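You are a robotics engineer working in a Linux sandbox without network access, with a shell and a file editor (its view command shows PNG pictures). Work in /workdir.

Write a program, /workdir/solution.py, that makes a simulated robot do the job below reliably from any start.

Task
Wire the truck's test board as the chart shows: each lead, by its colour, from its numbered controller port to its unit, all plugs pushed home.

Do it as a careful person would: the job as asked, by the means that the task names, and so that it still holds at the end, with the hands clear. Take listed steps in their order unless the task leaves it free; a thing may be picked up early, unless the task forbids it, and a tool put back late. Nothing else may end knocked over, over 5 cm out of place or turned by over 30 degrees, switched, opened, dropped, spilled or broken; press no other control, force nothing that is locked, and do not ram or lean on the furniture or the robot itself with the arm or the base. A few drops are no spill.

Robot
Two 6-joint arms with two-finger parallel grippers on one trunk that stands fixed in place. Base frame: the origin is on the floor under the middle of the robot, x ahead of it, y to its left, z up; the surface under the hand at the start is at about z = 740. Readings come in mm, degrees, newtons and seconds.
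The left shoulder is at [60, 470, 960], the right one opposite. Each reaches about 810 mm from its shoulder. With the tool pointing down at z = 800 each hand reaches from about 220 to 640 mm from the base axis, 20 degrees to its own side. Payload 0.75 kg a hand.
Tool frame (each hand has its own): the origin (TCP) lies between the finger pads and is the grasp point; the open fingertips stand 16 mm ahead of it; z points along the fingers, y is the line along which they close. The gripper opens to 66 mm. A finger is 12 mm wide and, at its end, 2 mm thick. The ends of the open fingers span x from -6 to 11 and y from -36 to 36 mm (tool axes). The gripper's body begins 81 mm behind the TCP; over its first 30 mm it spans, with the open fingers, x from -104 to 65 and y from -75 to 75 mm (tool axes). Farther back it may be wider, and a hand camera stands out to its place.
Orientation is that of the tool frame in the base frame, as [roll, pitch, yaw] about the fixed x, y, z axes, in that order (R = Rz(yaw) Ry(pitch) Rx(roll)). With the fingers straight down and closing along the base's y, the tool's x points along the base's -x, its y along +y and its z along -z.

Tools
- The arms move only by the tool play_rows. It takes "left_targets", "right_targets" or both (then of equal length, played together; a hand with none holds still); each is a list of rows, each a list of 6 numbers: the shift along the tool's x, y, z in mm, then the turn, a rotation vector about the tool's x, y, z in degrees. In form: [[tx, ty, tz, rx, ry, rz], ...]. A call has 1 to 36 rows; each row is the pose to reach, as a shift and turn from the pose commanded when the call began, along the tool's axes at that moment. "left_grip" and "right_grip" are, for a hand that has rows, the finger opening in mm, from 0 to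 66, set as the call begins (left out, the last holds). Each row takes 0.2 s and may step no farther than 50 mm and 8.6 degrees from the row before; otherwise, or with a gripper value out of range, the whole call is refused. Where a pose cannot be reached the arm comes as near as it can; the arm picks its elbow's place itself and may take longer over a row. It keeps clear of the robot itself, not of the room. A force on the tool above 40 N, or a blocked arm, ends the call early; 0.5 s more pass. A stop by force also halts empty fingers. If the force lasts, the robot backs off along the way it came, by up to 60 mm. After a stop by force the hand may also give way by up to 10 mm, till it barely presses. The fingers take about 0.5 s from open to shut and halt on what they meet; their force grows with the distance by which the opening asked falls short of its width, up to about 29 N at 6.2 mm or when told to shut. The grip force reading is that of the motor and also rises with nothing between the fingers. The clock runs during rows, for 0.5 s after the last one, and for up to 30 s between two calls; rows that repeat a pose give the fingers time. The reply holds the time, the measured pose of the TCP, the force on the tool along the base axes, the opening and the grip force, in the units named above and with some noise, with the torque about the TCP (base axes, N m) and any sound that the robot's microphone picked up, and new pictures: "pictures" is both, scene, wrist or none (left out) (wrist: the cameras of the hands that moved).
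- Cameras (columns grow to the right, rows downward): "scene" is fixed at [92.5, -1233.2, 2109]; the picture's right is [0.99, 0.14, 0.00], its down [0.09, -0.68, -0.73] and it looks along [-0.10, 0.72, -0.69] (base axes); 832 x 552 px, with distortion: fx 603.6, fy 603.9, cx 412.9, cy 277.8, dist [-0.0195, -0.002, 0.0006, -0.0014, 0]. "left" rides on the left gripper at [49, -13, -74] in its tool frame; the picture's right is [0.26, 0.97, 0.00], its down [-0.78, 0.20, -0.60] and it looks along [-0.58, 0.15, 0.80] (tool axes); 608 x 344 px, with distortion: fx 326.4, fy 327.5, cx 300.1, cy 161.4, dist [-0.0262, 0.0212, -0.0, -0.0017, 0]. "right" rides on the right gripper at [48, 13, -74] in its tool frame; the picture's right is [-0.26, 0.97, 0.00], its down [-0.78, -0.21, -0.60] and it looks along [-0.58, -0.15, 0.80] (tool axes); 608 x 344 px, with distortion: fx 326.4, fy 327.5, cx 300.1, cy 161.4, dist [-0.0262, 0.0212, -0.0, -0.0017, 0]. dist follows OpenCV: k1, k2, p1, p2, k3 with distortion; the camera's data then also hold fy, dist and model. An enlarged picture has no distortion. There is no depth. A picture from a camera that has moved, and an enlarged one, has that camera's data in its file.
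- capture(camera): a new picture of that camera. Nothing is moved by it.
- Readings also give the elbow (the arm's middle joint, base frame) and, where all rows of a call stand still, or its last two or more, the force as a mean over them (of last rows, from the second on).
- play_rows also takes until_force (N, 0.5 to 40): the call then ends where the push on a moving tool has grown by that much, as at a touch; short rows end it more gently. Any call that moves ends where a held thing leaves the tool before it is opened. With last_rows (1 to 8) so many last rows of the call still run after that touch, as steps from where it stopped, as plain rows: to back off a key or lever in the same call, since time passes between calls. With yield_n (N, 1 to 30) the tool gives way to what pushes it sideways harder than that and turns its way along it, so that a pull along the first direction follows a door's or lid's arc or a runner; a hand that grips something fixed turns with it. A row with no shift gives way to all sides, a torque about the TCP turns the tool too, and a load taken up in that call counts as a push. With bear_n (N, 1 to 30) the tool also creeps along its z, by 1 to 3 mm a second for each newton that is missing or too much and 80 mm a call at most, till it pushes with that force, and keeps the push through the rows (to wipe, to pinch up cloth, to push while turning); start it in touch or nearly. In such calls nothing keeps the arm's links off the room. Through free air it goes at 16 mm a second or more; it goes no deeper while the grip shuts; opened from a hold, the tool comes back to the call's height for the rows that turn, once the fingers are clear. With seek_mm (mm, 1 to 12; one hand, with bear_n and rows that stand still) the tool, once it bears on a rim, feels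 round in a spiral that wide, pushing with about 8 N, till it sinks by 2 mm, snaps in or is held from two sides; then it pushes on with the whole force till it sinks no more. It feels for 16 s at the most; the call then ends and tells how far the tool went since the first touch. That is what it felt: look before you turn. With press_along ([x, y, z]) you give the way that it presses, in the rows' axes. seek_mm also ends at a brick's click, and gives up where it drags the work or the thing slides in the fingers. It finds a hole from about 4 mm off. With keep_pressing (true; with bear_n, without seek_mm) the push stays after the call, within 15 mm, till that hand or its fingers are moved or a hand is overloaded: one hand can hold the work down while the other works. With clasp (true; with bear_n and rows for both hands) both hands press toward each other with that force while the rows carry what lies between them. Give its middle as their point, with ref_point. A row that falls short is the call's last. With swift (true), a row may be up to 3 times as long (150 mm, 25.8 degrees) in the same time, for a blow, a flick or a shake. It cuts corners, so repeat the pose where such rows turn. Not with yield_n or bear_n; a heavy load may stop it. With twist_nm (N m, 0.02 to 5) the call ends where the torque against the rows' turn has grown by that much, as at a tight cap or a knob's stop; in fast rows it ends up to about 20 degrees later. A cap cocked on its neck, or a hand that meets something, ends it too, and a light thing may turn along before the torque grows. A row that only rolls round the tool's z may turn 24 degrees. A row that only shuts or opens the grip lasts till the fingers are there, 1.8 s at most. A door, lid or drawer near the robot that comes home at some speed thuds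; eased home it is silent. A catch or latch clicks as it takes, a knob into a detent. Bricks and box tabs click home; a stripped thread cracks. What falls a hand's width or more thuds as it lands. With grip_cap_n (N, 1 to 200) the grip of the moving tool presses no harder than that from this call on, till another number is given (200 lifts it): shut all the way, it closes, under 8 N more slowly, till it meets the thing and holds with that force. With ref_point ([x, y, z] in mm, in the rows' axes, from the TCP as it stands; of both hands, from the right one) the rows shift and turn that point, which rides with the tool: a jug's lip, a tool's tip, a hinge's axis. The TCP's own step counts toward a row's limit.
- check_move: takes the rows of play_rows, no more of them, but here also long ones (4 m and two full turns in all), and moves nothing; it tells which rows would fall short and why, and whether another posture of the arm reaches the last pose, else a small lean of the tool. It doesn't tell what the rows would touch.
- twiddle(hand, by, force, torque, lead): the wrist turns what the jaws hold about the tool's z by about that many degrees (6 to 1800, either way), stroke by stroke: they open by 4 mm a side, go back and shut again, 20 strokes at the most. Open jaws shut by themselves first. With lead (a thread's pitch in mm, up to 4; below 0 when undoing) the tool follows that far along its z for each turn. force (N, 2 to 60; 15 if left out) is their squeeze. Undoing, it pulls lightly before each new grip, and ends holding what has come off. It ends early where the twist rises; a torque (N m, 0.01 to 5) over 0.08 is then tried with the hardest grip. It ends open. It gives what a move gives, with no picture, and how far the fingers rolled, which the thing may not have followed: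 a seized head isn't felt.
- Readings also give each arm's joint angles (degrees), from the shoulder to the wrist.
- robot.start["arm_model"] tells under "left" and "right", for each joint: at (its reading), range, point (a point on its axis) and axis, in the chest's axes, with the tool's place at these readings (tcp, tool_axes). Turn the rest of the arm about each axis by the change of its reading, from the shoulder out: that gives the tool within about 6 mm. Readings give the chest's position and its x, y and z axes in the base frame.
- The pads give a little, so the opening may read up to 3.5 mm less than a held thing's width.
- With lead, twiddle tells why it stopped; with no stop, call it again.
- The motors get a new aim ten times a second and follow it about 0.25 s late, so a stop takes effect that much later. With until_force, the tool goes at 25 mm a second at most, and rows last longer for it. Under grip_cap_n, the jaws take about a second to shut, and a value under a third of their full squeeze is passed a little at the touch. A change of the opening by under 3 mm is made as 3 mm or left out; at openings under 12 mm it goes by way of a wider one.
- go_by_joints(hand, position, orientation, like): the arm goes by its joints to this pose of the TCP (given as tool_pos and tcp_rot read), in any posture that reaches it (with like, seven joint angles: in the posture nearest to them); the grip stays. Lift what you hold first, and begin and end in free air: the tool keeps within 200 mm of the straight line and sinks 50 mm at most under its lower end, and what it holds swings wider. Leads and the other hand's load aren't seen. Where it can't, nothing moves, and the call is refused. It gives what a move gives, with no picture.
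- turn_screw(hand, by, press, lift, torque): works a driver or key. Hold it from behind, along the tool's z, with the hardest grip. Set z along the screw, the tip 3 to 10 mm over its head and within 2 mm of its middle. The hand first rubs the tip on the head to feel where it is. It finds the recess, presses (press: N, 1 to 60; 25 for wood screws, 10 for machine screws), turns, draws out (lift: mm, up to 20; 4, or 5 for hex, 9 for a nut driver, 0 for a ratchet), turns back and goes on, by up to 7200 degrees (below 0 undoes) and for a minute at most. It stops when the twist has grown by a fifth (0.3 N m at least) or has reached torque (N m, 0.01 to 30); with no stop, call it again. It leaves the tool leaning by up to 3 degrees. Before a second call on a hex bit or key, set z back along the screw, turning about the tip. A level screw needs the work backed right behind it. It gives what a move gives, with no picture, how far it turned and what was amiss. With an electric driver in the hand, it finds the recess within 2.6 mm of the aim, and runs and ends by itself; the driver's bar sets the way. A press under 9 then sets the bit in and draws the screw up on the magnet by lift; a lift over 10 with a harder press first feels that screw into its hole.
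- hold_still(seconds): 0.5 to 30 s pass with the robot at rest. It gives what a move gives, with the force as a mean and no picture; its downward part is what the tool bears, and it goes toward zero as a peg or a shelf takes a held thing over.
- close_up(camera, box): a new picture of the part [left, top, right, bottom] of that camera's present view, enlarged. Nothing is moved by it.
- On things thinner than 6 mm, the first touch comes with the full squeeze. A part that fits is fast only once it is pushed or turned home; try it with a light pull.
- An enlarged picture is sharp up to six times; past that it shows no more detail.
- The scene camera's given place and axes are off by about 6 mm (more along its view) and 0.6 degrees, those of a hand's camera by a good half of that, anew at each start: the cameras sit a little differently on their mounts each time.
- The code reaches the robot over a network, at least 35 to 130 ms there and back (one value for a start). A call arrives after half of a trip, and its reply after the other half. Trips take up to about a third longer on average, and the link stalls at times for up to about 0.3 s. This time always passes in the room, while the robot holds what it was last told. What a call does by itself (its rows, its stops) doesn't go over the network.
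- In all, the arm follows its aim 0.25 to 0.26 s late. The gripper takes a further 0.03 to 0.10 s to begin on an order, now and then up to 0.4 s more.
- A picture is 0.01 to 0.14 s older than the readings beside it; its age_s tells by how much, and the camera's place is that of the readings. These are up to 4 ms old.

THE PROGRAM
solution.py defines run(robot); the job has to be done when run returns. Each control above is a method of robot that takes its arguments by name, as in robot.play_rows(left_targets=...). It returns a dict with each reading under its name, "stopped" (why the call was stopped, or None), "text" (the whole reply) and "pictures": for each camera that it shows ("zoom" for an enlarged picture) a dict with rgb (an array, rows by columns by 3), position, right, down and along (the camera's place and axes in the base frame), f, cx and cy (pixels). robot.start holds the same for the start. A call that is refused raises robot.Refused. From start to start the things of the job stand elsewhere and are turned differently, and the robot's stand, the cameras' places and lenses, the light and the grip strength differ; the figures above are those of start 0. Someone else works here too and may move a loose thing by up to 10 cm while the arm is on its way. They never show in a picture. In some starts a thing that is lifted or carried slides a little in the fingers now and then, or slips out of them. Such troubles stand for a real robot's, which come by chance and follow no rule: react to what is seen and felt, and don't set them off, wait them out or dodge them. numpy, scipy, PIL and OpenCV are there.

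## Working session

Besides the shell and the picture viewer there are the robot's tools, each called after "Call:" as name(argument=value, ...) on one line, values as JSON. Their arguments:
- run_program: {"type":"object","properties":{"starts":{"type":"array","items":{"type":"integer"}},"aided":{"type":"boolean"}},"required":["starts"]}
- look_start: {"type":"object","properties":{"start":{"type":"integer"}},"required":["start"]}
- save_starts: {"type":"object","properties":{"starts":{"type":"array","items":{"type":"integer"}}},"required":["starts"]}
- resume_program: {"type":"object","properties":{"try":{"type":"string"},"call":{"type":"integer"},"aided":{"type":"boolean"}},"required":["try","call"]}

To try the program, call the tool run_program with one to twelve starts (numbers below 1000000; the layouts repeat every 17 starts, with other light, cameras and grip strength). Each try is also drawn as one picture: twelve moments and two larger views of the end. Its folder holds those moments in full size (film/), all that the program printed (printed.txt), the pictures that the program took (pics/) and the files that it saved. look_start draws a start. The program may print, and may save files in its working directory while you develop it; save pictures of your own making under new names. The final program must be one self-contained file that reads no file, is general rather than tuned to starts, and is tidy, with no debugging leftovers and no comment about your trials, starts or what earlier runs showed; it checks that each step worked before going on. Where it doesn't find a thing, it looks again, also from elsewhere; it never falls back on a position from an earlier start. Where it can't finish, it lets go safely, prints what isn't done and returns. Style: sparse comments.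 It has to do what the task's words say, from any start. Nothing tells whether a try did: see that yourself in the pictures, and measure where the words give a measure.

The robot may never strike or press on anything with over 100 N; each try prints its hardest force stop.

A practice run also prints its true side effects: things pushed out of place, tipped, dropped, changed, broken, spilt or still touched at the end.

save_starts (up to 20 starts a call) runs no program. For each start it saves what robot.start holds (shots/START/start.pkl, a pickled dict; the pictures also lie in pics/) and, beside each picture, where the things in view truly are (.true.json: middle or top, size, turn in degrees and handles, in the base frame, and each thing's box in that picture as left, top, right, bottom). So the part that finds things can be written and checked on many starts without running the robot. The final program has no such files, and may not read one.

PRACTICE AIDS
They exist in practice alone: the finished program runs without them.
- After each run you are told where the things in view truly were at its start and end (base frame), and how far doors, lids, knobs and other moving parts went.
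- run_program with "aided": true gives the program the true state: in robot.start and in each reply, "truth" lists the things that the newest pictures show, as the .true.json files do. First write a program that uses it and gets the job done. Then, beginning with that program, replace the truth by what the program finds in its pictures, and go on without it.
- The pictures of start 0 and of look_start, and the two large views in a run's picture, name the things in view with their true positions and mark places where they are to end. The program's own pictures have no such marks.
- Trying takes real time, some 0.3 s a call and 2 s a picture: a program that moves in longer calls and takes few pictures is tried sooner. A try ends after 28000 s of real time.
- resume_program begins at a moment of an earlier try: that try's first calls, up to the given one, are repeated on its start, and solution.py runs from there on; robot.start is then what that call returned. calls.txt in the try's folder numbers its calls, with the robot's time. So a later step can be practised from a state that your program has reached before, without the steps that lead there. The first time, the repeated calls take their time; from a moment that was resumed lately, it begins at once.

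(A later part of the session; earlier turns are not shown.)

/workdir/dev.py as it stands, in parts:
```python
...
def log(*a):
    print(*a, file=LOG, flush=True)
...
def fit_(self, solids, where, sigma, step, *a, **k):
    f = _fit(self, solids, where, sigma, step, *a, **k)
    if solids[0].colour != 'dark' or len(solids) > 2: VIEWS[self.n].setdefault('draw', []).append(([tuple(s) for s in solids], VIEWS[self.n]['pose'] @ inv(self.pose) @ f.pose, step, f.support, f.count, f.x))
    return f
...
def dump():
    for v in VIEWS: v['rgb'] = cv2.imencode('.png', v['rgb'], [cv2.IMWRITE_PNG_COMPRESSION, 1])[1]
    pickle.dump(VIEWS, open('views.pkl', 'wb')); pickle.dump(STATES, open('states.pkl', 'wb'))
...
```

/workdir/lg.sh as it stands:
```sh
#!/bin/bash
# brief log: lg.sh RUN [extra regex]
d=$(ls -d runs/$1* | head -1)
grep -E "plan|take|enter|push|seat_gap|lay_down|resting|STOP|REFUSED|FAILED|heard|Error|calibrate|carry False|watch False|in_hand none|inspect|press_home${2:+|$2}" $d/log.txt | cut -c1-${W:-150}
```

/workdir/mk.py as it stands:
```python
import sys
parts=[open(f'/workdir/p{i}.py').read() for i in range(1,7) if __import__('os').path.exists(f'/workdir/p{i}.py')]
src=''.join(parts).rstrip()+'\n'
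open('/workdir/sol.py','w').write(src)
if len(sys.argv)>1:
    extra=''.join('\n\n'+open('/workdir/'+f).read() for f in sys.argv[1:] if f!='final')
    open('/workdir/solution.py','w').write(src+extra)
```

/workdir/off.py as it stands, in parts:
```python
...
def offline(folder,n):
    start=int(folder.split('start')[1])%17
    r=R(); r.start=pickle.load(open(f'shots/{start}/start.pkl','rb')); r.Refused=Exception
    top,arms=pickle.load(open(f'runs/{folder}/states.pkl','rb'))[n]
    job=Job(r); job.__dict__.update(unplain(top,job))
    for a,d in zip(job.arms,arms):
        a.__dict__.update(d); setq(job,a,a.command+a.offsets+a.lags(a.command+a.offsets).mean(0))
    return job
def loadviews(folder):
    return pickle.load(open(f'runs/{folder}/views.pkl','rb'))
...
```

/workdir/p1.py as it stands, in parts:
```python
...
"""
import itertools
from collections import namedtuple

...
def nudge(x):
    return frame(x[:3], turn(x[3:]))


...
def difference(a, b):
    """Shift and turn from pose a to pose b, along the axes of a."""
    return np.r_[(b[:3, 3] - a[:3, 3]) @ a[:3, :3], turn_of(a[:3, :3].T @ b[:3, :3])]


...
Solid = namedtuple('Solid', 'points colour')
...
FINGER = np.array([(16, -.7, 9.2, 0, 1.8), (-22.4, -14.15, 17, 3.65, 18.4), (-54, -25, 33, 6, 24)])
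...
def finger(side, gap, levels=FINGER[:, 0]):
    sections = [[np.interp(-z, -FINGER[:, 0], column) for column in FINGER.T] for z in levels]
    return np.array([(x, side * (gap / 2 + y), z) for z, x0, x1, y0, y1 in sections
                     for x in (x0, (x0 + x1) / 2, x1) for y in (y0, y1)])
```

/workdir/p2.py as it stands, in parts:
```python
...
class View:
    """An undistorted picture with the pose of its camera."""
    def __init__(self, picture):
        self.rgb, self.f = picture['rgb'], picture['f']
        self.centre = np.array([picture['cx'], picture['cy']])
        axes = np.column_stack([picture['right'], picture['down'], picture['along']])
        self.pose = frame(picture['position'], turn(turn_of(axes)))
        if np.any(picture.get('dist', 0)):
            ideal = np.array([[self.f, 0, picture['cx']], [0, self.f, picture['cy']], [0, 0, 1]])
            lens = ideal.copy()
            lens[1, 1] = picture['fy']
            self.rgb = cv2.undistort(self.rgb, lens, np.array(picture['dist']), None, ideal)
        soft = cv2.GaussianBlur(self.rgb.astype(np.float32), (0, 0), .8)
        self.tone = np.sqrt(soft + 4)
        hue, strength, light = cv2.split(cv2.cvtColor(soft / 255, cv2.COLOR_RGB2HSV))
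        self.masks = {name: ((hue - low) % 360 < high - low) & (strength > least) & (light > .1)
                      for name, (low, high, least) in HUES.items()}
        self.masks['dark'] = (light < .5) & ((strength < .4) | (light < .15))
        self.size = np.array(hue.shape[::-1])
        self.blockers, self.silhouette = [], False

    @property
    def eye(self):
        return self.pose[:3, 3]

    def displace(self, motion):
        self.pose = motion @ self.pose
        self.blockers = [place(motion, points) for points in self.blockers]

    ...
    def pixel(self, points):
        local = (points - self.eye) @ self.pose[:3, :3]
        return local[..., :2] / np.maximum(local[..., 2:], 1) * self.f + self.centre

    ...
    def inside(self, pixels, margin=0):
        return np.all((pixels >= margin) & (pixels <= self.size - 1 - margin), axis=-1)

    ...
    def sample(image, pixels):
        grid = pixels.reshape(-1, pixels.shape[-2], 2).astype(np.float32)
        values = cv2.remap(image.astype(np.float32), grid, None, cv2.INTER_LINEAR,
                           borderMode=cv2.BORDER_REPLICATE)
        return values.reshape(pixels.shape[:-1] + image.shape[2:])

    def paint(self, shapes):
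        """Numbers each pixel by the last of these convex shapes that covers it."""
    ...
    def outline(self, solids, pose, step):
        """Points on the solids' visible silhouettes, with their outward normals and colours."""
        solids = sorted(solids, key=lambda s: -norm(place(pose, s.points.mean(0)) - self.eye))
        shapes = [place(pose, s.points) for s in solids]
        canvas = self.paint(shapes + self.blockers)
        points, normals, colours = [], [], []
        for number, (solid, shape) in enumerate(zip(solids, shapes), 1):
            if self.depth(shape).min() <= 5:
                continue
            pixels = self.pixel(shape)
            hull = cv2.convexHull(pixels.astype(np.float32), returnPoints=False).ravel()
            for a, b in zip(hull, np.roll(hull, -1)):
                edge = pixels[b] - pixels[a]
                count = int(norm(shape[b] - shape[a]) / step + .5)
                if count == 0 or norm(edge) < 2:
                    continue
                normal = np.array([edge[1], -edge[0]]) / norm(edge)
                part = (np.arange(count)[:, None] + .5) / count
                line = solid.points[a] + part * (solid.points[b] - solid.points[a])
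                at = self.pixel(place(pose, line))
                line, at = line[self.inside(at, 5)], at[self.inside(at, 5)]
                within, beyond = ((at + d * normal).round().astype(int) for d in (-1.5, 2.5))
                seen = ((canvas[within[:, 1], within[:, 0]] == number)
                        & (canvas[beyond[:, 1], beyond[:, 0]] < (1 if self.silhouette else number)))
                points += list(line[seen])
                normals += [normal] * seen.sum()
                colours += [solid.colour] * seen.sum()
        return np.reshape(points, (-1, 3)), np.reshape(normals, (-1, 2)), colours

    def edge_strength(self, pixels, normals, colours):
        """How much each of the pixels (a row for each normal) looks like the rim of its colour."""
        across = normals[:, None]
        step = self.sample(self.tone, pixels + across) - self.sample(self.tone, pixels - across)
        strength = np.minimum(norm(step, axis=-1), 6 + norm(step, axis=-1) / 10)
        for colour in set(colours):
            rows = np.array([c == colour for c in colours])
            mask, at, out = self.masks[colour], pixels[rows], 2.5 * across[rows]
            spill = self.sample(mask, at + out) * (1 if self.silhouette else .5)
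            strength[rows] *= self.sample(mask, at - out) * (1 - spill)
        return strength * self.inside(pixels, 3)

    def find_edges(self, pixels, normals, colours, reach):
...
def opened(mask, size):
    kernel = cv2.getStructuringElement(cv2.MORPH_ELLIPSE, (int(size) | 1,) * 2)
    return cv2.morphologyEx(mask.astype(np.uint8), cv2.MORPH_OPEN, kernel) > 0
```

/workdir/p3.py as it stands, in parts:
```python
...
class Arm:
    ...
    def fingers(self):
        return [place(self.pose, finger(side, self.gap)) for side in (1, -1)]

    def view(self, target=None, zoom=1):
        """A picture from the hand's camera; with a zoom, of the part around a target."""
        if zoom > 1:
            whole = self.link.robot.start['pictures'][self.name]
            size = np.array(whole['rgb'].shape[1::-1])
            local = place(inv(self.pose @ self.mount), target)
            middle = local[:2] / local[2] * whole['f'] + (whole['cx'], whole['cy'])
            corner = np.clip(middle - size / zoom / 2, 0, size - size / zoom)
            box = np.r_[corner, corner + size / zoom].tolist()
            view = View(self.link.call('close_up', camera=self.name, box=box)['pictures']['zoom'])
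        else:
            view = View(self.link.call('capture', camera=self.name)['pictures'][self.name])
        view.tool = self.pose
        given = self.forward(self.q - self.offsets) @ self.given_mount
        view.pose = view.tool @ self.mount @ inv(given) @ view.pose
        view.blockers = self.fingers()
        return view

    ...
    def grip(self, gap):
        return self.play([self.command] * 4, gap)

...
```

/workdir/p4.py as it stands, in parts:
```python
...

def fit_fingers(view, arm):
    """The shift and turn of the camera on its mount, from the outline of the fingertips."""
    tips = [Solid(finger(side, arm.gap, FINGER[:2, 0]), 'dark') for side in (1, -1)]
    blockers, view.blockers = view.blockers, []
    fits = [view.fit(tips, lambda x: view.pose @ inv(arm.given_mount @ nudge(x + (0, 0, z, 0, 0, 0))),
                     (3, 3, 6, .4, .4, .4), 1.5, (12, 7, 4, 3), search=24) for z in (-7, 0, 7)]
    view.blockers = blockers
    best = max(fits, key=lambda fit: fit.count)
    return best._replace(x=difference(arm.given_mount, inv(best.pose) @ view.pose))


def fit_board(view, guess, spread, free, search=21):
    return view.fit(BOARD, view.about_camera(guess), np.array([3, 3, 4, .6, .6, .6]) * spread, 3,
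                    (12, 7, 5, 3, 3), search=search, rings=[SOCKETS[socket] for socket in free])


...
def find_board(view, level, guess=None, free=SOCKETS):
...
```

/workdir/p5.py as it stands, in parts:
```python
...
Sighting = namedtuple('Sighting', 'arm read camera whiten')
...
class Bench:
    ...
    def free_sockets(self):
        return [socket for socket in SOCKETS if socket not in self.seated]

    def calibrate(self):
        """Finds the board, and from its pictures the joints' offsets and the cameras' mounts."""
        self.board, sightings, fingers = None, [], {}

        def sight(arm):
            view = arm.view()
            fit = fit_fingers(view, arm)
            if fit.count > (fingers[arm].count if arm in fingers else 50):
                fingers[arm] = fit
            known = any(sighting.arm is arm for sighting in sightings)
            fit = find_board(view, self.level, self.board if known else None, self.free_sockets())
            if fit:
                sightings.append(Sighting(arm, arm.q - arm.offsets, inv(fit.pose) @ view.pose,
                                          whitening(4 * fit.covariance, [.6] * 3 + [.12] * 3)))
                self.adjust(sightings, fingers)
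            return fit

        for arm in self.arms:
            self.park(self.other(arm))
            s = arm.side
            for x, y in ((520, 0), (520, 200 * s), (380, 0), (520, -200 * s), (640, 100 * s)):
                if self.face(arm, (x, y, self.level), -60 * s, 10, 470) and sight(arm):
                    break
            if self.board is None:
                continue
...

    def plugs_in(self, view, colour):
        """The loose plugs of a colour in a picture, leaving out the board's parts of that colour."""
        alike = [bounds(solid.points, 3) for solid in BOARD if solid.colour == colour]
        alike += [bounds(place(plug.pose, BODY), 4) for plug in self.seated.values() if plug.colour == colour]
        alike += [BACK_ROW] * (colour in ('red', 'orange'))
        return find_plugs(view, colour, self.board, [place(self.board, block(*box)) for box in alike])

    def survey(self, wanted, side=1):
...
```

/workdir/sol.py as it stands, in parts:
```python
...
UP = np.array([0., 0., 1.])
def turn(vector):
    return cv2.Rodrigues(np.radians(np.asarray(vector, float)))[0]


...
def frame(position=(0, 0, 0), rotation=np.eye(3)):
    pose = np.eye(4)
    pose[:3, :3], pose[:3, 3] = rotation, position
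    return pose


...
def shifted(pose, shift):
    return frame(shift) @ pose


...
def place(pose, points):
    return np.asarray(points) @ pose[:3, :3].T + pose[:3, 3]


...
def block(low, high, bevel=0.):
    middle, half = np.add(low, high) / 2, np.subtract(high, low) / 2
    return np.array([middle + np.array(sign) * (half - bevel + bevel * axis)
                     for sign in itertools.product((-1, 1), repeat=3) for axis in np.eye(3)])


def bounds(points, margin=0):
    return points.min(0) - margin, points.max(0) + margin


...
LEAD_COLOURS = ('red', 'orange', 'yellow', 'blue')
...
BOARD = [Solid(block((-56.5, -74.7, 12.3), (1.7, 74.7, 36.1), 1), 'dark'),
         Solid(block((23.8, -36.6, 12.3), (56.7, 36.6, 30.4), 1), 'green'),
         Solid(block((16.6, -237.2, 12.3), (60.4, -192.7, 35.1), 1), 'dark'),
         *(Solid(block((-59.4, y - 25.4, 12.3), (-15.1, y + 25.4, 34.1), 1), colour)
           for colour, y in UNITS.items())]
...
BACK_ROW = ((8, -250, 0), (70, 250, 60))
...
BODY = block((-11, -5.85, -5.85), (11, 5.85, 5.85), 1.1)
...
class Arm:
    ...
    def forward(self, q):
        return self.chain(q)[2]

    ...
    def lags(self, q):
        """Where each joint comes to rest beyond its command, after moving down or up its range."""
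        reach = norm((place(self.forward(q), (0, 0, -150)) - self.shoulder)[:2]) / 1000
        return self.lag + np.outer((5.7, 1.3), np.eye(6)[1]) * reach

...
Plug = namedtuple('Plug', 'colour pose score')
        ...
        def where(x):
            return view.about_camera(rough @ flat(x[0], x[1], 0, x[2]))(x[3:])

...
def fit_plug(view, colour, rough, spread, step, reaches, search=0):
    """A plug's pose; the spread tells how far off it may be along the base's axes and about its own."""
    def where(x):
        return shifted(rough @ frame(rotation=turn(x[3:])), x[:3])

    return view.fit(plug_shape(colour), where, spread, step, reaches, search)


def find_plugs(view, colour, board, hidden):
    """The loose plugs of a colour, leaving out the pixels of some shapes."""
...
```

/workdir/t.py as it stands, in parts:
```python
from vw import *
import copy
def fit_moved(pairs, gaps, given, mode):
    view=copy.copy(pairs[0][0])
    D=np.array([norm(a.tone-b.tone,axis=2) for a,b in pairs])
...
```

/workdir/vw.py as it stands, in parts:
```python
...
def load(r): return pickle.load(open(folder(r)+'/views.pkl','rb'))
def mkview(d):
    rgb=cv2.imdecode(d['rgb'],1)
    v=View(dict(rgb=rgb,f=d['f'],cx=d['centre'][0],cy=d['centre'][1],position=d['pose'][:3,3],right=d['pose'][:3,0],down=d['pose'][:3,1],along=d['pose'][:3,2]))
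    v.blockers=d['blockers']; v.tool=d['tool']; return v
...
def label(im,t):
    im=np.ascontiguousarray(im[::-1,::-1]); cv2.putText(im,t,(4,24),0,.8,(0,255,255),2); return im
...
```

```bash
cd /workdir && python - <<'EOF'
def sub(fn, a, b):
    s=open(fn).read(); assert s.count(a)==1,(fn,a,s.count(a)); open(fn,'w').write(s.replace(a,b))
s=open('p4.py').read()
a=s.index('def fit_fingers'); b=s.index('def fit_board')
s=s[:a]+'''def fit_fingers(pairs, mount):
    """The camera's shift and turn on its mount, from pairs of views in which only the fingers differ."""
    change = np.mean([norm(wide.tone - narrow.tone, axis=2) for wide, narrow in pairs], axis=0)
    view = copy.copy(pairs[0][0])
    view.pose, view.blockers, view.silhouette = np.eye(4), [], True
    view.tone = 3 * np.log(change[..., None] + 1)
    view.masks = {'moved': opened(change > 1.5 * np.percentile(change, 20) + .4, 5)}
    gaps = np.mean([(wide.gap, narrow.gap) for wide, narrow in pairs], axis=0)
    tips = [Solid(finger(side, gap, FINGER[:2, 0]), 'moved') for side in (1, -1) for gap in gaps]
    fits = [view.fit(tips, lambda x: inv(mount @ nudge(x + (0, 0, z, 0, 0, 0))),
                     (3, 3, 6, .4, .4, .4), 1.5, (12, 7, 4, 3), search=24)
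            for z in (-10, -3, 3, 10)]
    best = max(fits, key=lambda fit: fit.count)
    return best._replace(x=difference(mount, inv(best.pose)))


'''+s[b:]
open('p4.py','w').write(s)
sub('p1.py','import itertools\n','import copy\nimport itertools\n')
sub('p3.py',"        view.tool = self.pose\n","        view.tool, view.gap = self.pose, self.gap\n")
sub('p5.py',"""        self.board, sightings, fingers = None, [], {}

        def sight(arm):
            view = arm.view()
            fit = fit_fingers(view, arm)
            if fit.count > (fingers[arm].count if arm in fingers else 50):
                fingers[arm] = fit
            known = any(sighting.arm is arm for sighting in sightings)
            fit = find_board(view, self.level, self.board if known else None, self.free_sockets())
            if fit:
                sightings.append(Sighting(arm, arm.q - arm.offsets, inv(fit.pose) @ view.pose,
""","""        self.board, sightings, fingers = None, [], {}
        pairs = {arm: [] for arm in self.arms}

        def sight(arm):
            view, read = arm.view(), arm.q - arm.offsets
            arm.grip(34)
            pairs[arm].append((view, arm.view()))
            fit = fit_fingers(pairs[arm], arm.given_mount)
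            if fit.count > 90:
                fingers[arm] = fit
            known = any(sighting.arm is arm for sighting in sightings)
            fit = find_board(view, self.level, self.board if known else None, self.free_sockets())
            if fit:
                sightings.append(Sighting(arm, read, inv(fit.pose) @ view.pose,
""")
sub('dev.py',"if solids[0].colour != 'dark' or len(solids) > 2:","if solids[0].colour != 'moved':")
EOF
python mk.py; python vw.py 027_start28 4 380 12-19; W=200 ./lg.sh 027_start37 'SHORT|press |grip|sight' | grep -E '^\[(4[7-9].|5..)|STOP' | head -40
```

```text
[52 v23] plan 7.7 l red(450,-87,745 -78 s0.90) (34,) ->4; 54
[470 v114] seat_gap 0.1 0.69/198 0.63/67 0.63/67 0.36/38 0.44/47 
[470 v114] inspect red 0.14260905725291195
[472 v115] seat_gap -0.2 0.80/196 0.93/103 0.92/100 0.45/49 0.37/38 
[472 v115] inspect 4 -0.24104311221162789
[474 v116] seat_gap 0.1 0.76/178 0.89/97 0.90/99 0.93/99 0.38/41 
[474 v116] inspect 3 0.1358237074052795
[478 v117] seat_gap 1.2 0.68/189 0.87/92 0.88/94 0.89/94 0.33/35 
[480 v118] seat_gap 1.4 0.78/135 0.91/95 0.92/98 0.91/95 0.79/82 
[480 v118] inspect 2 1.2180681275677898
[488 v118] grip 0 10.8 32.8
[489 v118] press 10 err [ 0.4  -0.11 -0.1 ] F [0.59, 1.96, 15.11] 10.8
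[490 v118] press 14 err [-0.08 -0.69 -0.26] F [5.46, 4.5, 16.33] 10.8
[491 v118] press 14 err [-0.5  -0.55  0.09] F [8.93, 8.14, 14.88] 10.8
[492 v118] press 18 err [-0.46 -0.96 -1.24] F [8.91, 7.95, 17.65] 10.8
STOPPED 493 stopped in row 14 (right hand): the force on the tool passed its limit at 48 N (the readings are from after the stop); the commanded pose is now the measured one
[494 v118] press 21 err [-0.38  0.63  0.5 ] F None 10.8
[495 v118] press 1 err [ 0.21 -0.33  0.17] F [1.14, 1.63, 5.99] 10.8
[495 v118] push False 1
[496 v118] grip 22 21.6 0.1
[504 v119] seat_gap 0.4 0.69/191 0.90/96 0.90/97 0.91/96 0.38/40 
[504 v119] inspect 2 0.40251218717332904
[506 v120] seat_gap 0.5 0.75/197 0.92/98 0.92/100 0.92/97 0.91/96 
[506 v120] inspect 1 0.48533997374852333
[508 v121] seat_gap -0.0 0.74/187 0.95/99 0.94/97 0.94/97 0.38/40 
[508 v121] inspect green -0.04546248650774487
[510 v122] seat_gap 0.2 0.84/184 0.87/93 0.86/91 0.83/88 0.39/40 
[510 v122] inspect blue 0.23488829395682842
```

View /workdir/v/a.png

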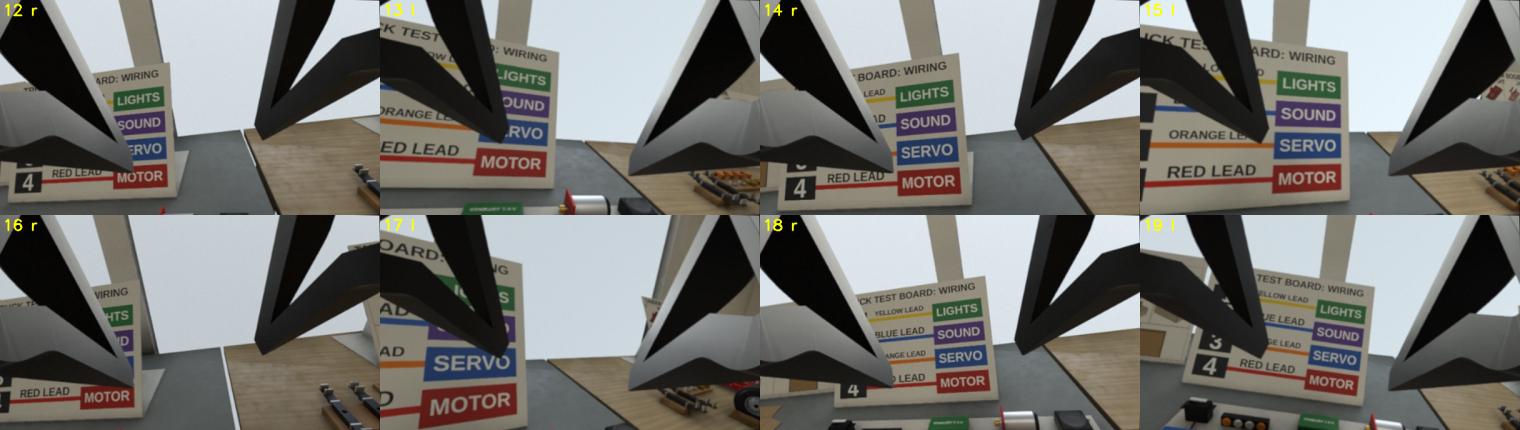

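```bash
cd /workdir && grep -n -E "plan |seat_gap|press |enters|heard|SHORT" runs/027_start37/log.txt | awk '/->2;/{p=1} p{print; n++} n>16{exit}' | cut -c1-150; grep -B3 -A3 SHORT runs/027_start37/log.txt | cut -c1-260; echo; grep -E "calibrate|adjust" runs/027_start34/log.txt | tail -2 | cut -c1-200;  grep -E "plan |enters|sight_plug|touch_down|in_hand|plug_in" runs/027_start34/log.txt | cut -c1-130 | awk '/plan/{n++} n>=4' | head -75
```

```text
414:[362 v94] plan 21.5 r blue(387,-240,746 -100 s0.83) (28,) ->2; 8
434:[381 v99] press 4 err [-1.52 -1.4  -4.5 ] F [-0.88, -3.42, 7.5] 10.8
435:[382 v99] press 4 err [-1.28 -0.7   1.9 ] F [-5.99, -8.34, 14.01] 10.8
444:[391 v100] press 3.5 err [-0.29 -0.24 -1.04] F [2.22, 2.73, 5.35] 10.8
445:[392 v100] press 7 err [ 0.01 -0.23  0.19] F [5.43, 6.09, 8.82] 10.8
446:[392 v100] enters True [-1.4  0.1 -3.5]
447:[393 v100] press 10 err [ 0.11 -0.05 -0.24] F [3.76, 4.43, 12.38] 10.8
448:  call 394 heard: snap
449:[394 v100] press 14 err [-1.47 -0.53 -2.83] F [4.57, 4.03, 15.51] 10.8
450:[395 v100] press 18 err [-1.46 -0.35  0.85] F [0.58, 0.69, 21.68] 10.8
451:[396 v100] press 1 err [-0.79  0.86 -0.13] F [-2.12, -0.51, 8.07] 10.8
458:[401 v101] seat_gap 0.4 0.77/203 0.91/97 0.91/96 0.90/96 0.80/85 
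463:[406 v102] plan -13.4 l blue(428,151,746 112 s0.75) (14, 0, 0) ->(array([283., -18.]), -160); 23
484:[424 v105] plan -22.2 r blue(313,-8,746 -179 s0.77) (22,) ->purple; 3
504:[444 v110] press 4 err [-1.43 -1.14 -2.28] F [0.41, 0.88, 7.39] 10.8
505:[445 v110] press 4 err [-1.28 -1.11  1.88] F [-5.32, -1.41, 12.87] 10.8
513:[453 v111] press 3.5 err [-0.08 -0.75 -0.58] F [0.86, 1.89, 6.39] 10.8
[294 v81] press 10 err [-0.41 -0.5  -1.  ] F [5.31, 7.16, 12.55] 10.8
  call 295 heard: snap
[295 v81] press 14 err [-1.47 -1.57 -4.25] F [4.43, 6.68, 17.38] 10.8
SHORT 296 right hand out of reach, approached as far as the arm can: row 2 (row 2: joint 2 at its end (1 is at the shoulder); short by 7.0 mm and 0.0 degrees)
[297 v81] press 18 err [-2.18 -0.99  0.65] F None 10.8
[298 v81] press 1 err [ 0.21 -0.22  0.2 ] F [4.02, 3.97, 4.02] 10.8
[298 v81] push True 1

[28 v11] adjust 1.3 [568.65  -4.7  738.58] -5.7
[28 v11] calibrate True [-0.81  0.22 -0.26  3.21  1.11 -6.22] [ 3.39 -0.34  7.68 -0.08 -0.16 -0.13] [-0.73  0.34 -0.2   0.79  2.4  -1.97] [ 4.05 -2.02  0.33  0.13  0.32  0.17]
[209 v57] plan -23.9 r red(383,-173,744 176 s0.66) (22,) ->red; 35
[221 v60] in_hand [ 3.39 -2.04 17.97] slant 22.2 gap 10.8 0.90/55 0.93/57 0.97/62
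[224 v61] in_hand [ 5.68 -1.03 14.76] slant 18.7 gap 10.8 0.79/53 0.51/31 0.57/43
[227 v62] sight_plug d [-2.5 -1.2 -0.3] 0.1 tip [-2.8 -1.9 10.1] 0.90/122 0.78/49 
[230 v62] touch_down 2.0
[231 v63] sight_plug d [-2.   2.3 -0.1] -0.6 tip [-13.    0.9  -0.1] 0.87/146 0.63/37 
[240 v63] enters True [-1.9  0.5 -4.2]
[244 v63] plug_in True
[267 v73] plan 9.0 l blue(403,100,745 75 s0.92) (22,) ->2; 32
[277 v76] in_hand [ 4.6   0.65 14.66] slant 21.7 gap 10.8 0.89/80 0.89/81 0.29/26
[280 v77] in_hand [ 5.66  0.93 14.61] slant 20.4 gap 10.8 0.97/97 0.22/23 0.98/101
[283 v78] sight_plug d [-3.5  0.5 -1.1] -1.3 tip [-3.4  1.4 10.9] 0.70/94 0.85/47 
[286 v78] touch_down 1.5
[287 v79] sight_plug d [-1.6 -1.3 -0. ] -1.3 tip [-12.6  -1.   -0.1] 0.71/121 0.82/47 
[295 v79] enters True [-0.9 -1.2 -5.4]
[298 v79] plug_in True
[308 v81] plan -24.9 r blue(358,-188,744 -131 s0.79) (28,) ->purple; 12
[320 v84] in_hand [ 5.82 -0.98 14.9 ] slant 30.4 gap 10.8 0.98/65 0.40/23 0.99/70
[323 v85] in_hand [ 4.98 -1.17 15.47] slant 36.0 gap 10.8 0.89/58 0.65/41 0.83/57
[326 v86] sight_plug d [-2.4 -1.  -1.4] -7.8 tip [-5.5 -3.9 11.7] 0.85/153 0.95/54 
[329 v86] touch_down 2.3
[330 v87] sight_plug d [-1.8  1.9 -0.1] -1.8 tip [-14.4   2.   -0.1] 0.86/140 0.81/47 
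[339 v87] enters True [-0.6 -0.8 -3.8]
[343 v87] plug_in True
[353 v89] plan 9.0 r orange(345,-152,745 -90 s0.70) (28,) ->3; 14
[363 v92] in_hand [ 2.25 -1.2  14.68] slant 27.0 gap 10.8 0.97/57 0.97/57 0.21/15
[366 v93] in_hand [ 0.73 -1.43 15.37] slant 25.3 gap 10.8 0.92/49 0.93/51 0.89/51
[369 v94] sight_plug d [-3.9  0.9 -1.2] -0.7 tip [-3.1 -2.8 10.8] 0.58/79 0.79/54 
[372 v94] touch_down 2.2
[373 v95] sight_plug d [-1.   1.3 -0. ] -1.1 tip [-12.1   1.7  -0. ] 0.55/94 0.94/64 
[381 v95] enters True [ 0.1  0.4 -4.8]
[384 v95] plug_in True
[394 v97] plan -24.3 l orange(383,192,744 138 s0.60) (28,) ->blue; 4
[406 v100] in_hand [ 4.5   0.77 14.21] slant 26.8 gap 10.8 1.00/96 0.26/25 0.89/85
[409 v101] in_hand [ 5.71  1.14 15.47] slant 23.9 gap 10.8 0.89/97 0.18/19 0.91/98
[412 v102] sight_plug d [-2.9  2.5 -1.2] 3.6 tip [ 0.6  1.5 12. ] 0.61/62 0.65/33 
[415 v102] touch_down 2.1
[416 v103] sight_plug d [-3.  -2.7 -0.1] -5.9 tip [-16.2  -1.7   0.1] 0.62/53 0.70/33 
[425 v103] enters False [ 0.4 -0.1 -0.4]
[426 v104] sight_plug d [-0.9  0.7  0. ] -5.4 tip [-2.5  0.3 -0.3] 0.62/48 0.64/29 
[434 v104] enters False [ 0.2  0.6 -1.1]
[435 v105] sight_plug d [-0.1  1.   0. ] -4.6 tip [-1.8  1.4 -1. ] 0.60/46 0.61/27 
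[443 v105] enters False [ 0.9 -0.1 -2. ]
[446 v106] in_hand [ 5.87  0.91 14.49] slant 24.7 gap 10.8 0.89/81 0.58/60 0.92/97
[448 v107] sight_plug d [-3.1  1.6 -1.3] 1.5 tip [ 9.8  0.5 14.9] 0.62/55 0.62/34 
[451 v107] touch_down 1.3
[452 v108] sight_plug d [-2.2 -1.4 -0. ] -5.6 tip [-15.    0.1   0. ] 0.63/54 0.71/32 
[460 v108] enters False [-0.2 -0.6 -0.1]
[461 v109] sight_plug d [-0.7 -0.2  0. ] -6.8 tip [-3.2 -1.2  0. ] 0.61/46 0.61/27 
[471 v109] enters False [ 1.1  0.5 -1.7]
[472 v110] sight_plug d [ 1.6  0.5 -0. ] 8.3 tip [ 6.   1.3 -1.4] 0.64/47 0.54/28 
[480 v110] enters False [ 1.  -0.4 -0.7]
[483 v111] in_hand [ 5.8   0.97 14.45] slant 24.0 gap 10.8 0.86/92 0.27/28 0.32/26
[485 v112] sight_plug d [-5.1  1.6 -0.6] -6.6 tip [-1.7  0.7 13.1] 0.65/60 0.70/31 
[488 v112] touch_down 1.7
[489 v113] sight_plug d [-1.2 -1.8 -0. ] -0.7 tip [-13.1  -1.6  -0. ] 0.69/57 0.65/28 
[497 v113] enters False [ 0.5 -0.3 -0.1]
[498 v114] sight_plug d [-0.5 -0.1 -0. ] -1.7 tip [-0.3 -0.4 -0.1] 0.69/51 0.67/29 
[506 v114] enters False [ 0.7  0.3 -0.3]
[507 v115] sight_plug d [-0.1 -0.1 -0. ] -1.2 tip [ 0.3  0.3 -0.3] 0.68/49 0.61/27 
[516 v115] enters False [ 0.8  0.3 -0.7]
[519 v116] in_hand [ 6.2   1.15 14.55] slant 17.8 gap 10.8 0.89/97 0.35/28 0.86/75
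[519 v116] plug_in False
[531 v118] plan -22.7 l orange(413,214,745 136 s0.59) (22,) ->blue; 2
[541 v121] in_hand [ 6.39  0.55 14.38] slant 20.7 gap 10.8 1.00/91 0.25/23 1.00/91
[544 v122] in_hand [ 7.48  1.05 14.71] slant 18.9 gap 10.8 0.88/87 0.28/29 0.59/64
[547 v123] sight_plug d [-2.6  1.9 -1. ] -1.1 tip [-1.4 -1.4 14.7] 0.57/54 0.88/44 
[550 v123] touch_down 1.6
[551 v124] sight_plug d [-1.7 -2.5 -0.1] -3.8 tip [-14.7  -3.6  -0. ] 0.64/53 0.72/36 
[559 v124] enters False [-0.6 -0.9 -0.7]
[560 v125] sight_plug d [-0.7  1.   0. ] -4.8 tip [-2.8 -0.3 -0.6] 0.63/47 0.71/32 
[570 v125] enters False [ 0.8 -0.8 -0.7]
[571 v126] sight_plug d [-0.6 -0.8 -0. ] -3.5 tip [-0.8 -1.8 -0.7] 0.60/43 0.59/29 
[579 v126] enters False [-0.6  1.  -1.3]
[582 v127] in_hand [ 7.7   0.94 14.4 ] slant 15.6 gap 10.8 0.92/94 0.64/63 0.92/94
```

```bash
cd /workdir && python vw.py 027_start34 3 520 102 103 104 108 110 114 ; grep -E "watch" runs/027_start34/log.txt | tail -7 | cut -c1-100
```

```text
[325 v85] watch True [ 54.  41.  55.   5.  65. -16.]
[368 v93] watch True [ 38.  17.  81.   5.  74. -32.]
[411 v101] watch True [ 49.  39.  55.   7.  68. -22.]
[447 v106] watch True [ 49.  39.  55.   7.  67. -22.]
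[484 v111] watch True [ 52.  37.  57.   4.  66. -14.]
[546 v122] watch True [ 40.  35.  56.  13.  74. -43.]
[583 v127] watch True [ 40.  35.  56.  13.  74. -43.]
```

View /workdir/v/a.png

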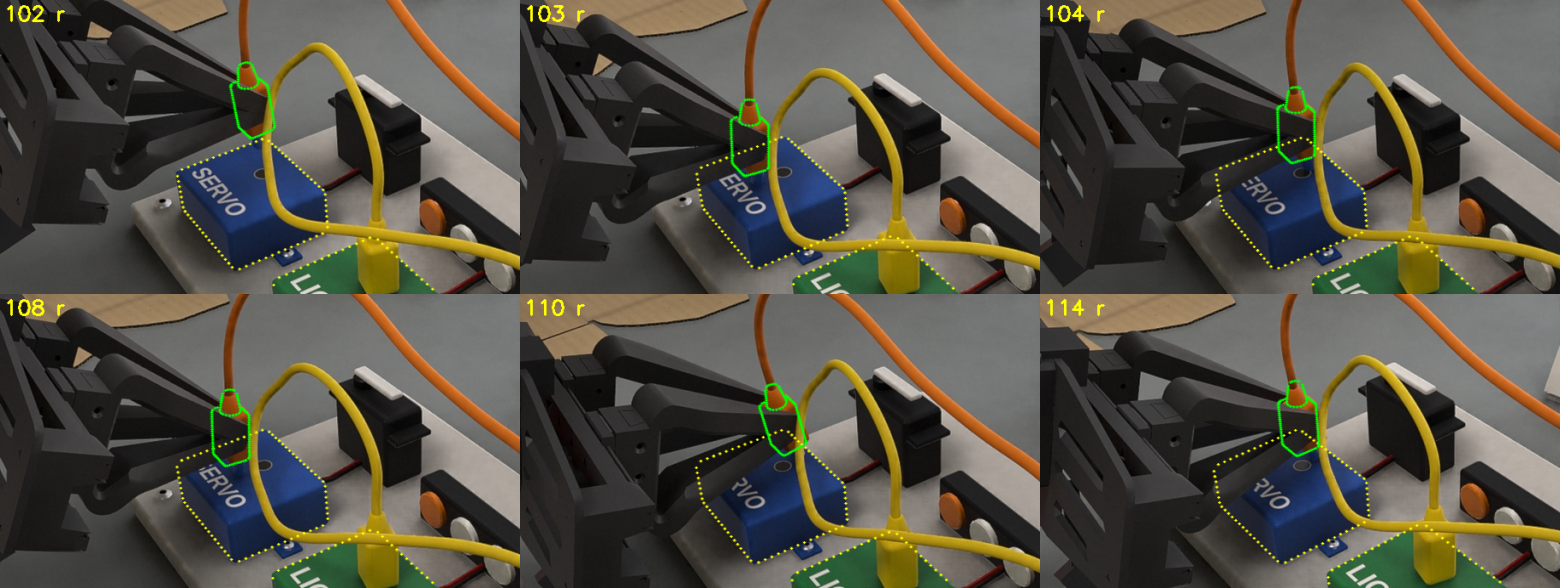

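```bash
cd /workdir && cat > t1.py <<'EOF'
from vw import *
V=load('027_start34'); ims=[]
for k in (103,104,105,109,110,114,115,129):
    d=V[k]; v=mkview(d)
    P=[x for x in d['draw'] if len(x[0])==2][-1]
    c=v.pixel(place(P[1],(8,0,0))).astype(int)
    im=(255*(v.rgb[...,::-1]/255.)**.55).astype(np.uint8)
    crop=cv2.resize(im[c[1]-60:c[1]+60,c[0]-45:c[0]+45],None,fx=4,fy=4,interpolation=cv2.INTER_CUBIC)
    pts,_,_=v.outline([Solid(*s) for s in P[0]],P[1],2)
    for u in list(v.pixel(place(P[1],pts)))+[v.pixel(place(P[1],(21,0,0)))]:
        u=(u-(c-(45,60))+.5)*4; cv2.circle(crop,(int(u[0]),int(u[1])),2,(0,255,0),-1)
    ims.append(label(crop,str(k)))
cv2.imwrite('v/a.png',np.vstack([np.hstack(ims[:4]),np.hstack(ims[4:])]))
EOF
python t1.py; grep -E "enters|sight_plug|touch_down|in_hand|plug_in" runs/027_start34/log.txt | tail -8 | cut -c1-130; python vw.py 027_start34 1 100 1 >/dev/null; python t1.py
```

```text
[582 v127] in_hand [ 7.7   0.94 14.4 ] slant 15.6 gap 10.8 0.92/94 0.64/63 0.92/94
[584 v128] sight_plug d [-2.7  1.2 -1. ] 1.9 tip [ 5.2  5.  13.2] 0.64/54 0.74/43 
[587 v128] touch_down 1.1
[588 v129] sight_plug d [-1.9 -1.3 -0. ] -7.9 tip [-15.5   0.3   0.2] 0.65/53 0.68/34 
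[598 v129] enters False [-0.9 -0.2  0.3]
[599 v130] sight_plug d [ 0.9 -0.7 -0. ] 7.7 tip [ 2.9 -0.3  0.5] 0.61/44 0.62/36 
[609 v130] enters True [-0.3 -0.8 -2.5]
[613 v130] plug_in True
```

View /workdir/v/a.png

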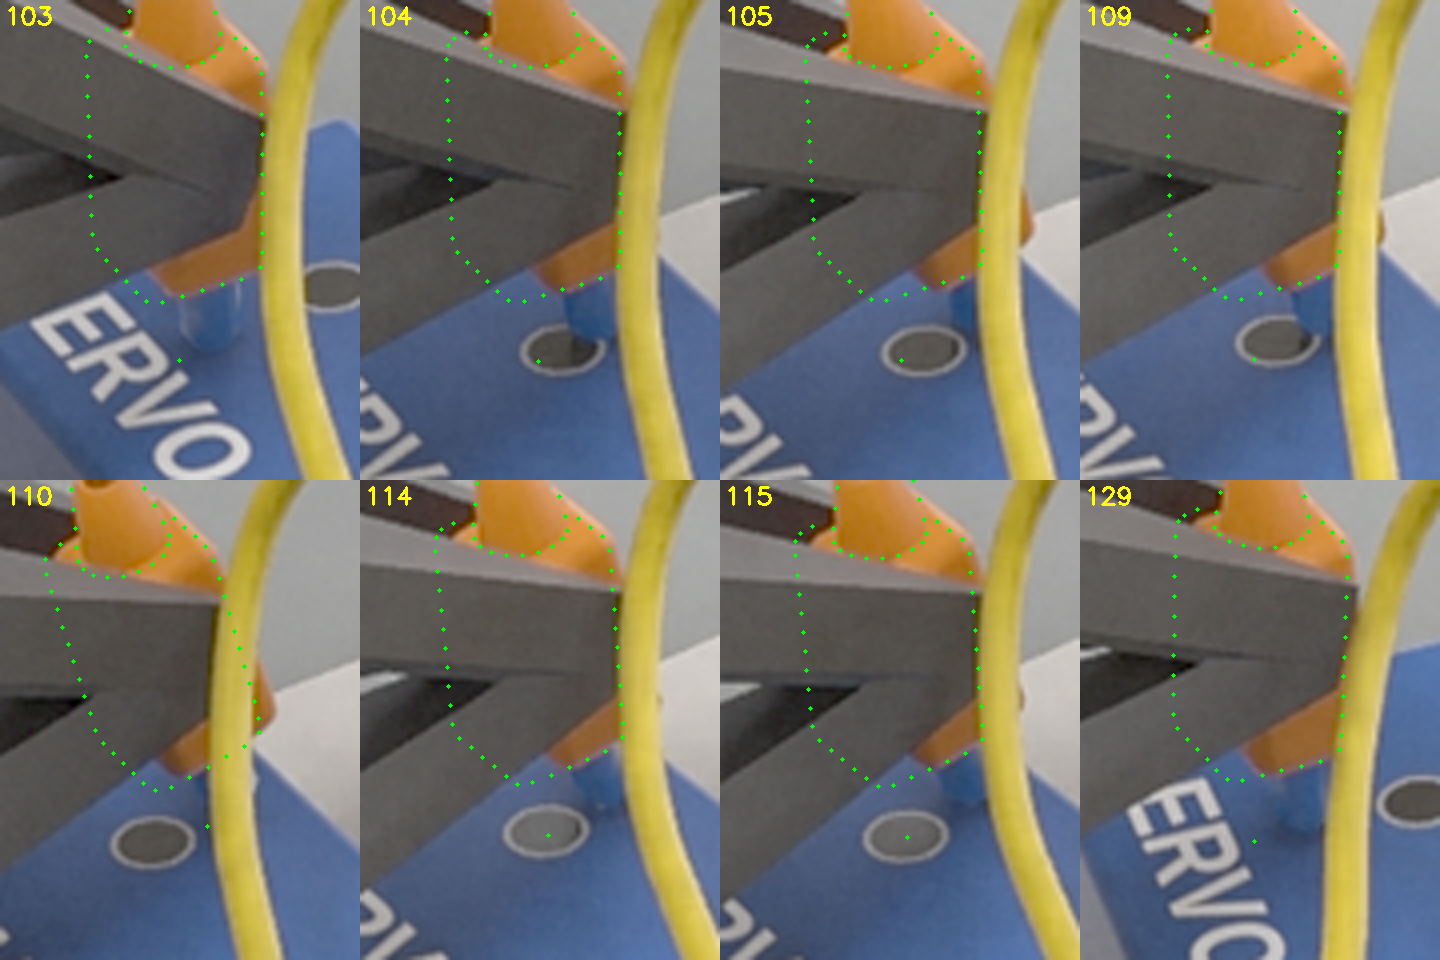

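```bash
cd /workdir && python - <<'EOF'
def sub(fn, a, b):
    s=open(fn).read(); assert s.count(a)==1,(fn,a,s.count(a)); open(fn,'w').write(s.replace(a,b))
sub('p2.py', """        self.blockers, self.silhouette = [], False
""", """        self.blockers, self.silhouette = [], False
        self.veil = np.zeros(hue.shape, bool)  # pixels of things that may hide what is looked for
""")
sub('p2.py', """        canvas = self.paint(shapes + self.blockers)
""", """        canvas = np.where(self.veil, 255, self.paint(shapes + self.blockers))
""")
sub('p2.py', """        return strength * self.inside(pixels, 3)
""", """        return strength * self.inside(pixels, 3) * (1 - self.sample(self.veil, pixels + 2 * across))
""")
sub('p5.py', """    def plugs_in(self, view, colour):
        \"\"\"The loose plugs of a colour in a picture, leaving out the board's parts of that colour.\"\"\"
        alike = [bounds(solid.points, 3) for solid in BOARD if solid.colour == colour]
        alike += [bounds(place(plug.pose, BODY), 4) for plug in self.seated.values() if plug.colour == colour]
        alike += [BACK_ROW] * (colour in ('red', 'orange'))
        return find_plugs(view, colour, self.board, [place(self.board, block(*box)) for box in alike])
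""", """    def alike(self, colour):
        \"\"\"Shapes around the things on the board that have a lead's colour.\"\"\"
        boxes = [bounds(solid.points, 3) for solid in BOARD if solid.colour == colour]
        boxes += [bounds(place(plug.pose, BODY), 4)
                  for plug in self.seated.values() if plug.colour == colour]
        boxes += [BACK_ROW] * (colour in ('red', 'orange'))
        return [place(self.board, block(*box)) for box in boxes]

    def plugs_in(self, view, colour):
        return find_plugs(view, colour, self.board, self.alike(colour))

    def other_leads(self, view, colour):
        \"\"\"Pixels of the leads that have another colour.\"\"\"
        masks = [view.masks[other] & (view.paint(self.alike(other)) == 0)
                 for other in LEAD_COLOURS if other != colour]
        return ~opened(~opened(np.any(masks, axis=0), 5), 3)
""")
EOF
python mk.py
cat > t.py <<'EOF'
exec(open('off.py').read())
import glob,re,os
View.fit=_fit
cases=[]
for d in sorted(glob.glob('runs/027_*')+glob.glob('runs/025_*')):
    folder=os.path.basename(d); L=open(d+'/log.txt').read().split('\n'); V=loadviews(folder); S=pickle.load(open(d+'/states.pkl','rb'))
    for i,l in enumerate(L):
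        m=re.match(r'\[(\d+) v(\d+)\] sight_plug d',l)
        if not m: continue
        nxt=next(x for x in L[i+1:] if 'touch_down' in x or 'enters' in x or 'sight_plug' in x)
        if 'enters' not in nxt: continue
        v=V[int(m[2])]; B,P=v['draw'][0],v['draw'][-1]
        top,arms=S[int(m[1])]
        cases.append(dict(folder=folder,k=int(m[2]),v={k:x for k,x in v.items() if k!='draw'},B=B,P=P,ok='True' in nxt,arms=arms))
pickle.dump(cases,open('cases.pkl','wb')); print(len(cases), sum(c['ok'] for c in cases))
EOF
python t.py
cat > t2.py <<'EOF'
exec(open('off.py').read())
View.fit=_fit
cases=pickle.load(open('cases.pkl','rb'))
job=offline('027_start34',400)
def prep(c):
    d=c['v']; view=mkview(d); job.board=d['board']; job.seated={k:Plug(*p) for k,p in d['seated'].items()}
    motion=job.board@inv(c['B'][1]); view.displace(motion)
    old=motion@c['P'][1]; x=c['P'][5]
    rough=shifted(old,-x[:3])@frame(rotation=turn(x[3:]).T)
    i=d['arm']=='left'; h=job.arms[i]; h.__dict__.update(c['arms'][i])
    tool=h.forward(h.command+h.offsets+h.lags(h.command+h.offsets).mean(0))
    loc=place(inv(tool),rough[:3,3]); 
    tool=shifted(tool,UP*(rough[2,3]-place(tool,(5,0,14.5))[2]))
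    fingers=[place(tool,finger(s,10.8)) for s in (1,-1)]
    view.blockers.append(min(fingers,key=lambda p:norm(p.mean(0)-view.eye)))
    return view,c['P'][0][0][1],rough,old
def tip(p): return place(inv(job.board)@p,(21,0,0))
if __name__=='__main__':
  out=[]
  for c in cases:
    view,colour,rough,old=prep(c)
    a=fit_plug(view,colour,rough,(2.5,2.5,.2,1,4,.1),1,(7,5,3,3),search=30)
    view.veil=job.other_leads(view,colour)
    b=fit_plug(view,colour,rough,(2.5,2.5,.2,1,4,.1),1,(7,5,3,3),search=30)
    fs_=[fit_plug(view,colour,rough@nudge((0,0,0,0,s,0)),(2.5,2.5,.2,1,4,.1),1,(7,5,3,3),search=30) for s in (-7,7)]
    e=max([b]+fs_,key=lambda f:f.count+2*(f is b))
    ds=[(tip(f.pose)-tip(old))[:2] for f in (a,b,e)]
    out.append((c['ok'],*[norm(x) for x in ds]))
    if not c['ok'] or max(norm(x) for x in ds)>.8:
        print(c['folder'],c['k'],c['ok'],*[f'{x.round(1)} {f.support:.2f}/{f.count}' for x,f in zip(ds,(a,b,e))])
  out=np.array(out); print(np.percentile(out[out[:,0]>0,1:],(50,90,100),axis=0))
EOF
time python t2.py
```

```text
172 153
025_start18 100 False [1.8 0.7] 0.77/50 [1.8 0.7] 0.77/50 [1.8 0.7] 0.77/50
025_start18 101 True [1.5 0.6] 0.67/56 [1.5 0.6] 0.67/56 [1.5 0.6] 0.67/56
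025_start20 79 True [ 1.1 -0.3] 0.70/62 [ 1.1 -0.2] 0.71/56 [ 1.1 -0.2] 0.71/56
025_start21 34 False [ 0.2 -0.1] 0.72/60 [ 0.2 -0.1] 0.72/60 [ 0.2 -0.1] 0.72/60
025_start22 65 True [-0.2 -0.2] 0.50/43 [-0.2 -0.2] 0.50/43 [-0.8 -0.4] 0.55/48
025_start22 81 True [-1.1  0.1] 0.55/46 [-1.1  0.1] 0.55/46 [ 0.1 -0. ] 0.58/49
025_start23 90 True [ 1.1 -1. ] 0.59/46 [ 1.1 -1. ] 0.59/46 [ 1.1 -1. ] 0.59/46
025_start24 100 True [0.  0.1] 0.60/48 [-0.4  0.2] 0.57/37 [-1.9  0.3] 0.56/40
025_start25 107 False [0.6 0.3] 0.63/48 [1.5 0.4] 0.60/37 [1.5 0.4] 0.60/37
025_start26 30 True [0.9 0.1] 0.75/65 [0.9 0.1] 0.75/65 [0.9 0.1] 0.75/65
025_start27 39 True [0.  0.2] 0.64/54 [0.  0.2] 0.64/54 [ 0.8 -0.1] 0.71/60
025_start27 94 False [ 0.3 -0.3] 0.58/49 [ 0.3 -0.3] 0.58/49 [ 0.3 -0.3] 0.58/49
025_start27 95 True [ 0.7 -0.5] 0.59/53 [ 0.7 -0.5] 0.59/53 [ 0.7 -0.5] 0.59/53
027_start30 37 False [2.8 0.6] 0.70/57 [2.8 0.6] 0.70/57 [2.8 0.6] 0.70/57
027_start30 38 False [0.6 0. ] 0.68/57 [0.6 0. ] 0.68/57 [0.6 0. ] 0.68/57
027_start30 103 True [0.2 0.1] 0.61/46 [0.2 0.1] 0.61/46 [1.  0.2] 0.69/52
027_start30 111 True [ 0.8 -0.3] 0.71/55 [ 0.8 -0.3] 0.71/55 [ 0.7 -0.2] 0.72/60
027_start34 63 True [ 1.2 -0.4] 0.63/56 [ 1.2 -0.4] 0.63/56 [ 1.2 -0.4] 0.63/56
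027_start34 103 False [0.  0.1] 0.62/48 [4.2 0. ] 0.65/39 [4.2 0. ] 0.65/39
027_start34 104 False [-0.2  0. ] 0.43/39 [ 1.9 -0.4] 0.50/35 [ 1.9 -0.4] 0.50/35
027_start34 105 False [-0.2 -0.2] 0.38/33 [ 3.6 -1. ] 0.46/31 [ 8.6 -0.4] 0.53/37
027_start34 108 False [-0.1 -0.1] 0.57/46 [ 4.8 -0. ] 0.59/36 [ 4.8 -0. ] 0.59/36
027_start34 109 False [-0.1 -0.1] 0.44/39 [ 2.8 -0.7] 0.43/29 [ 8.3 -0.4] 0.44/32
027_start34 110 False [ 0.3 -0. ] 0.44/40 [0.5 0. ] 0.51/37 [2.7 0.6] 0.57/44
027_start34 113 False [ 0.  -0.1] 0.50/37 [ 1.9 -0.4] 0.56/32 [ 1.9 -0.4] 0.56/32
027_start34 114 False [-0.1 -0.1] 0.47/42 [ 1.8 -0.2] 0.50/33 [ 1.  -0.2] 0.53/36
027_start34 115 False [-0.1 -0. ] 0.42/36 [ 2.6 -0.3] 0.51/35 [ 2.6 -0.3] 0.51/35
027_start34 124 False [1.9 0.5] 0.62/49 [3.3 0.9] 0.55/36 [2.4 0.5] 0.62/40
027_start34 125 False [ 0.7 -0.2] 0.57/48 [5.7 1.1] 0.55/38 [5.7 1.1] 0.55/38
027_start34 126 False [ 1.5 -0.4] 0.43/37 [ 4.  -0.2] 0.53/38 [ 4.  -0.2] 0.53/38
027_start34 129 False [ 0.3 -0.1] 0.56/45 [5.5 1. ] 0.58/37 [5.5 1. ] 0.58/37
027_start34 130 True [0.8 0.5] 0.47/43 [0.8 0.6] 0.51/37 [1.2 0.7] 0.53/40
027_start35 95 True [0.8 0.1] 0.69/51 [0.8 0.1] 0.69/51 [0.8 0.1] 0.69/51
027_start35 104 True [ 1.  -0.2] 0.66/53 [ 1.  -0.2] 0.66/53 [ 0.7 -0.2] 0.71/60
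[[0.11 0.12 0.12]
 [0.53 0.53 0.66]
 [1.55 1.55 1.91]]
real	0m33.052s
user	0m32.240s
sys	0m2.567s
```

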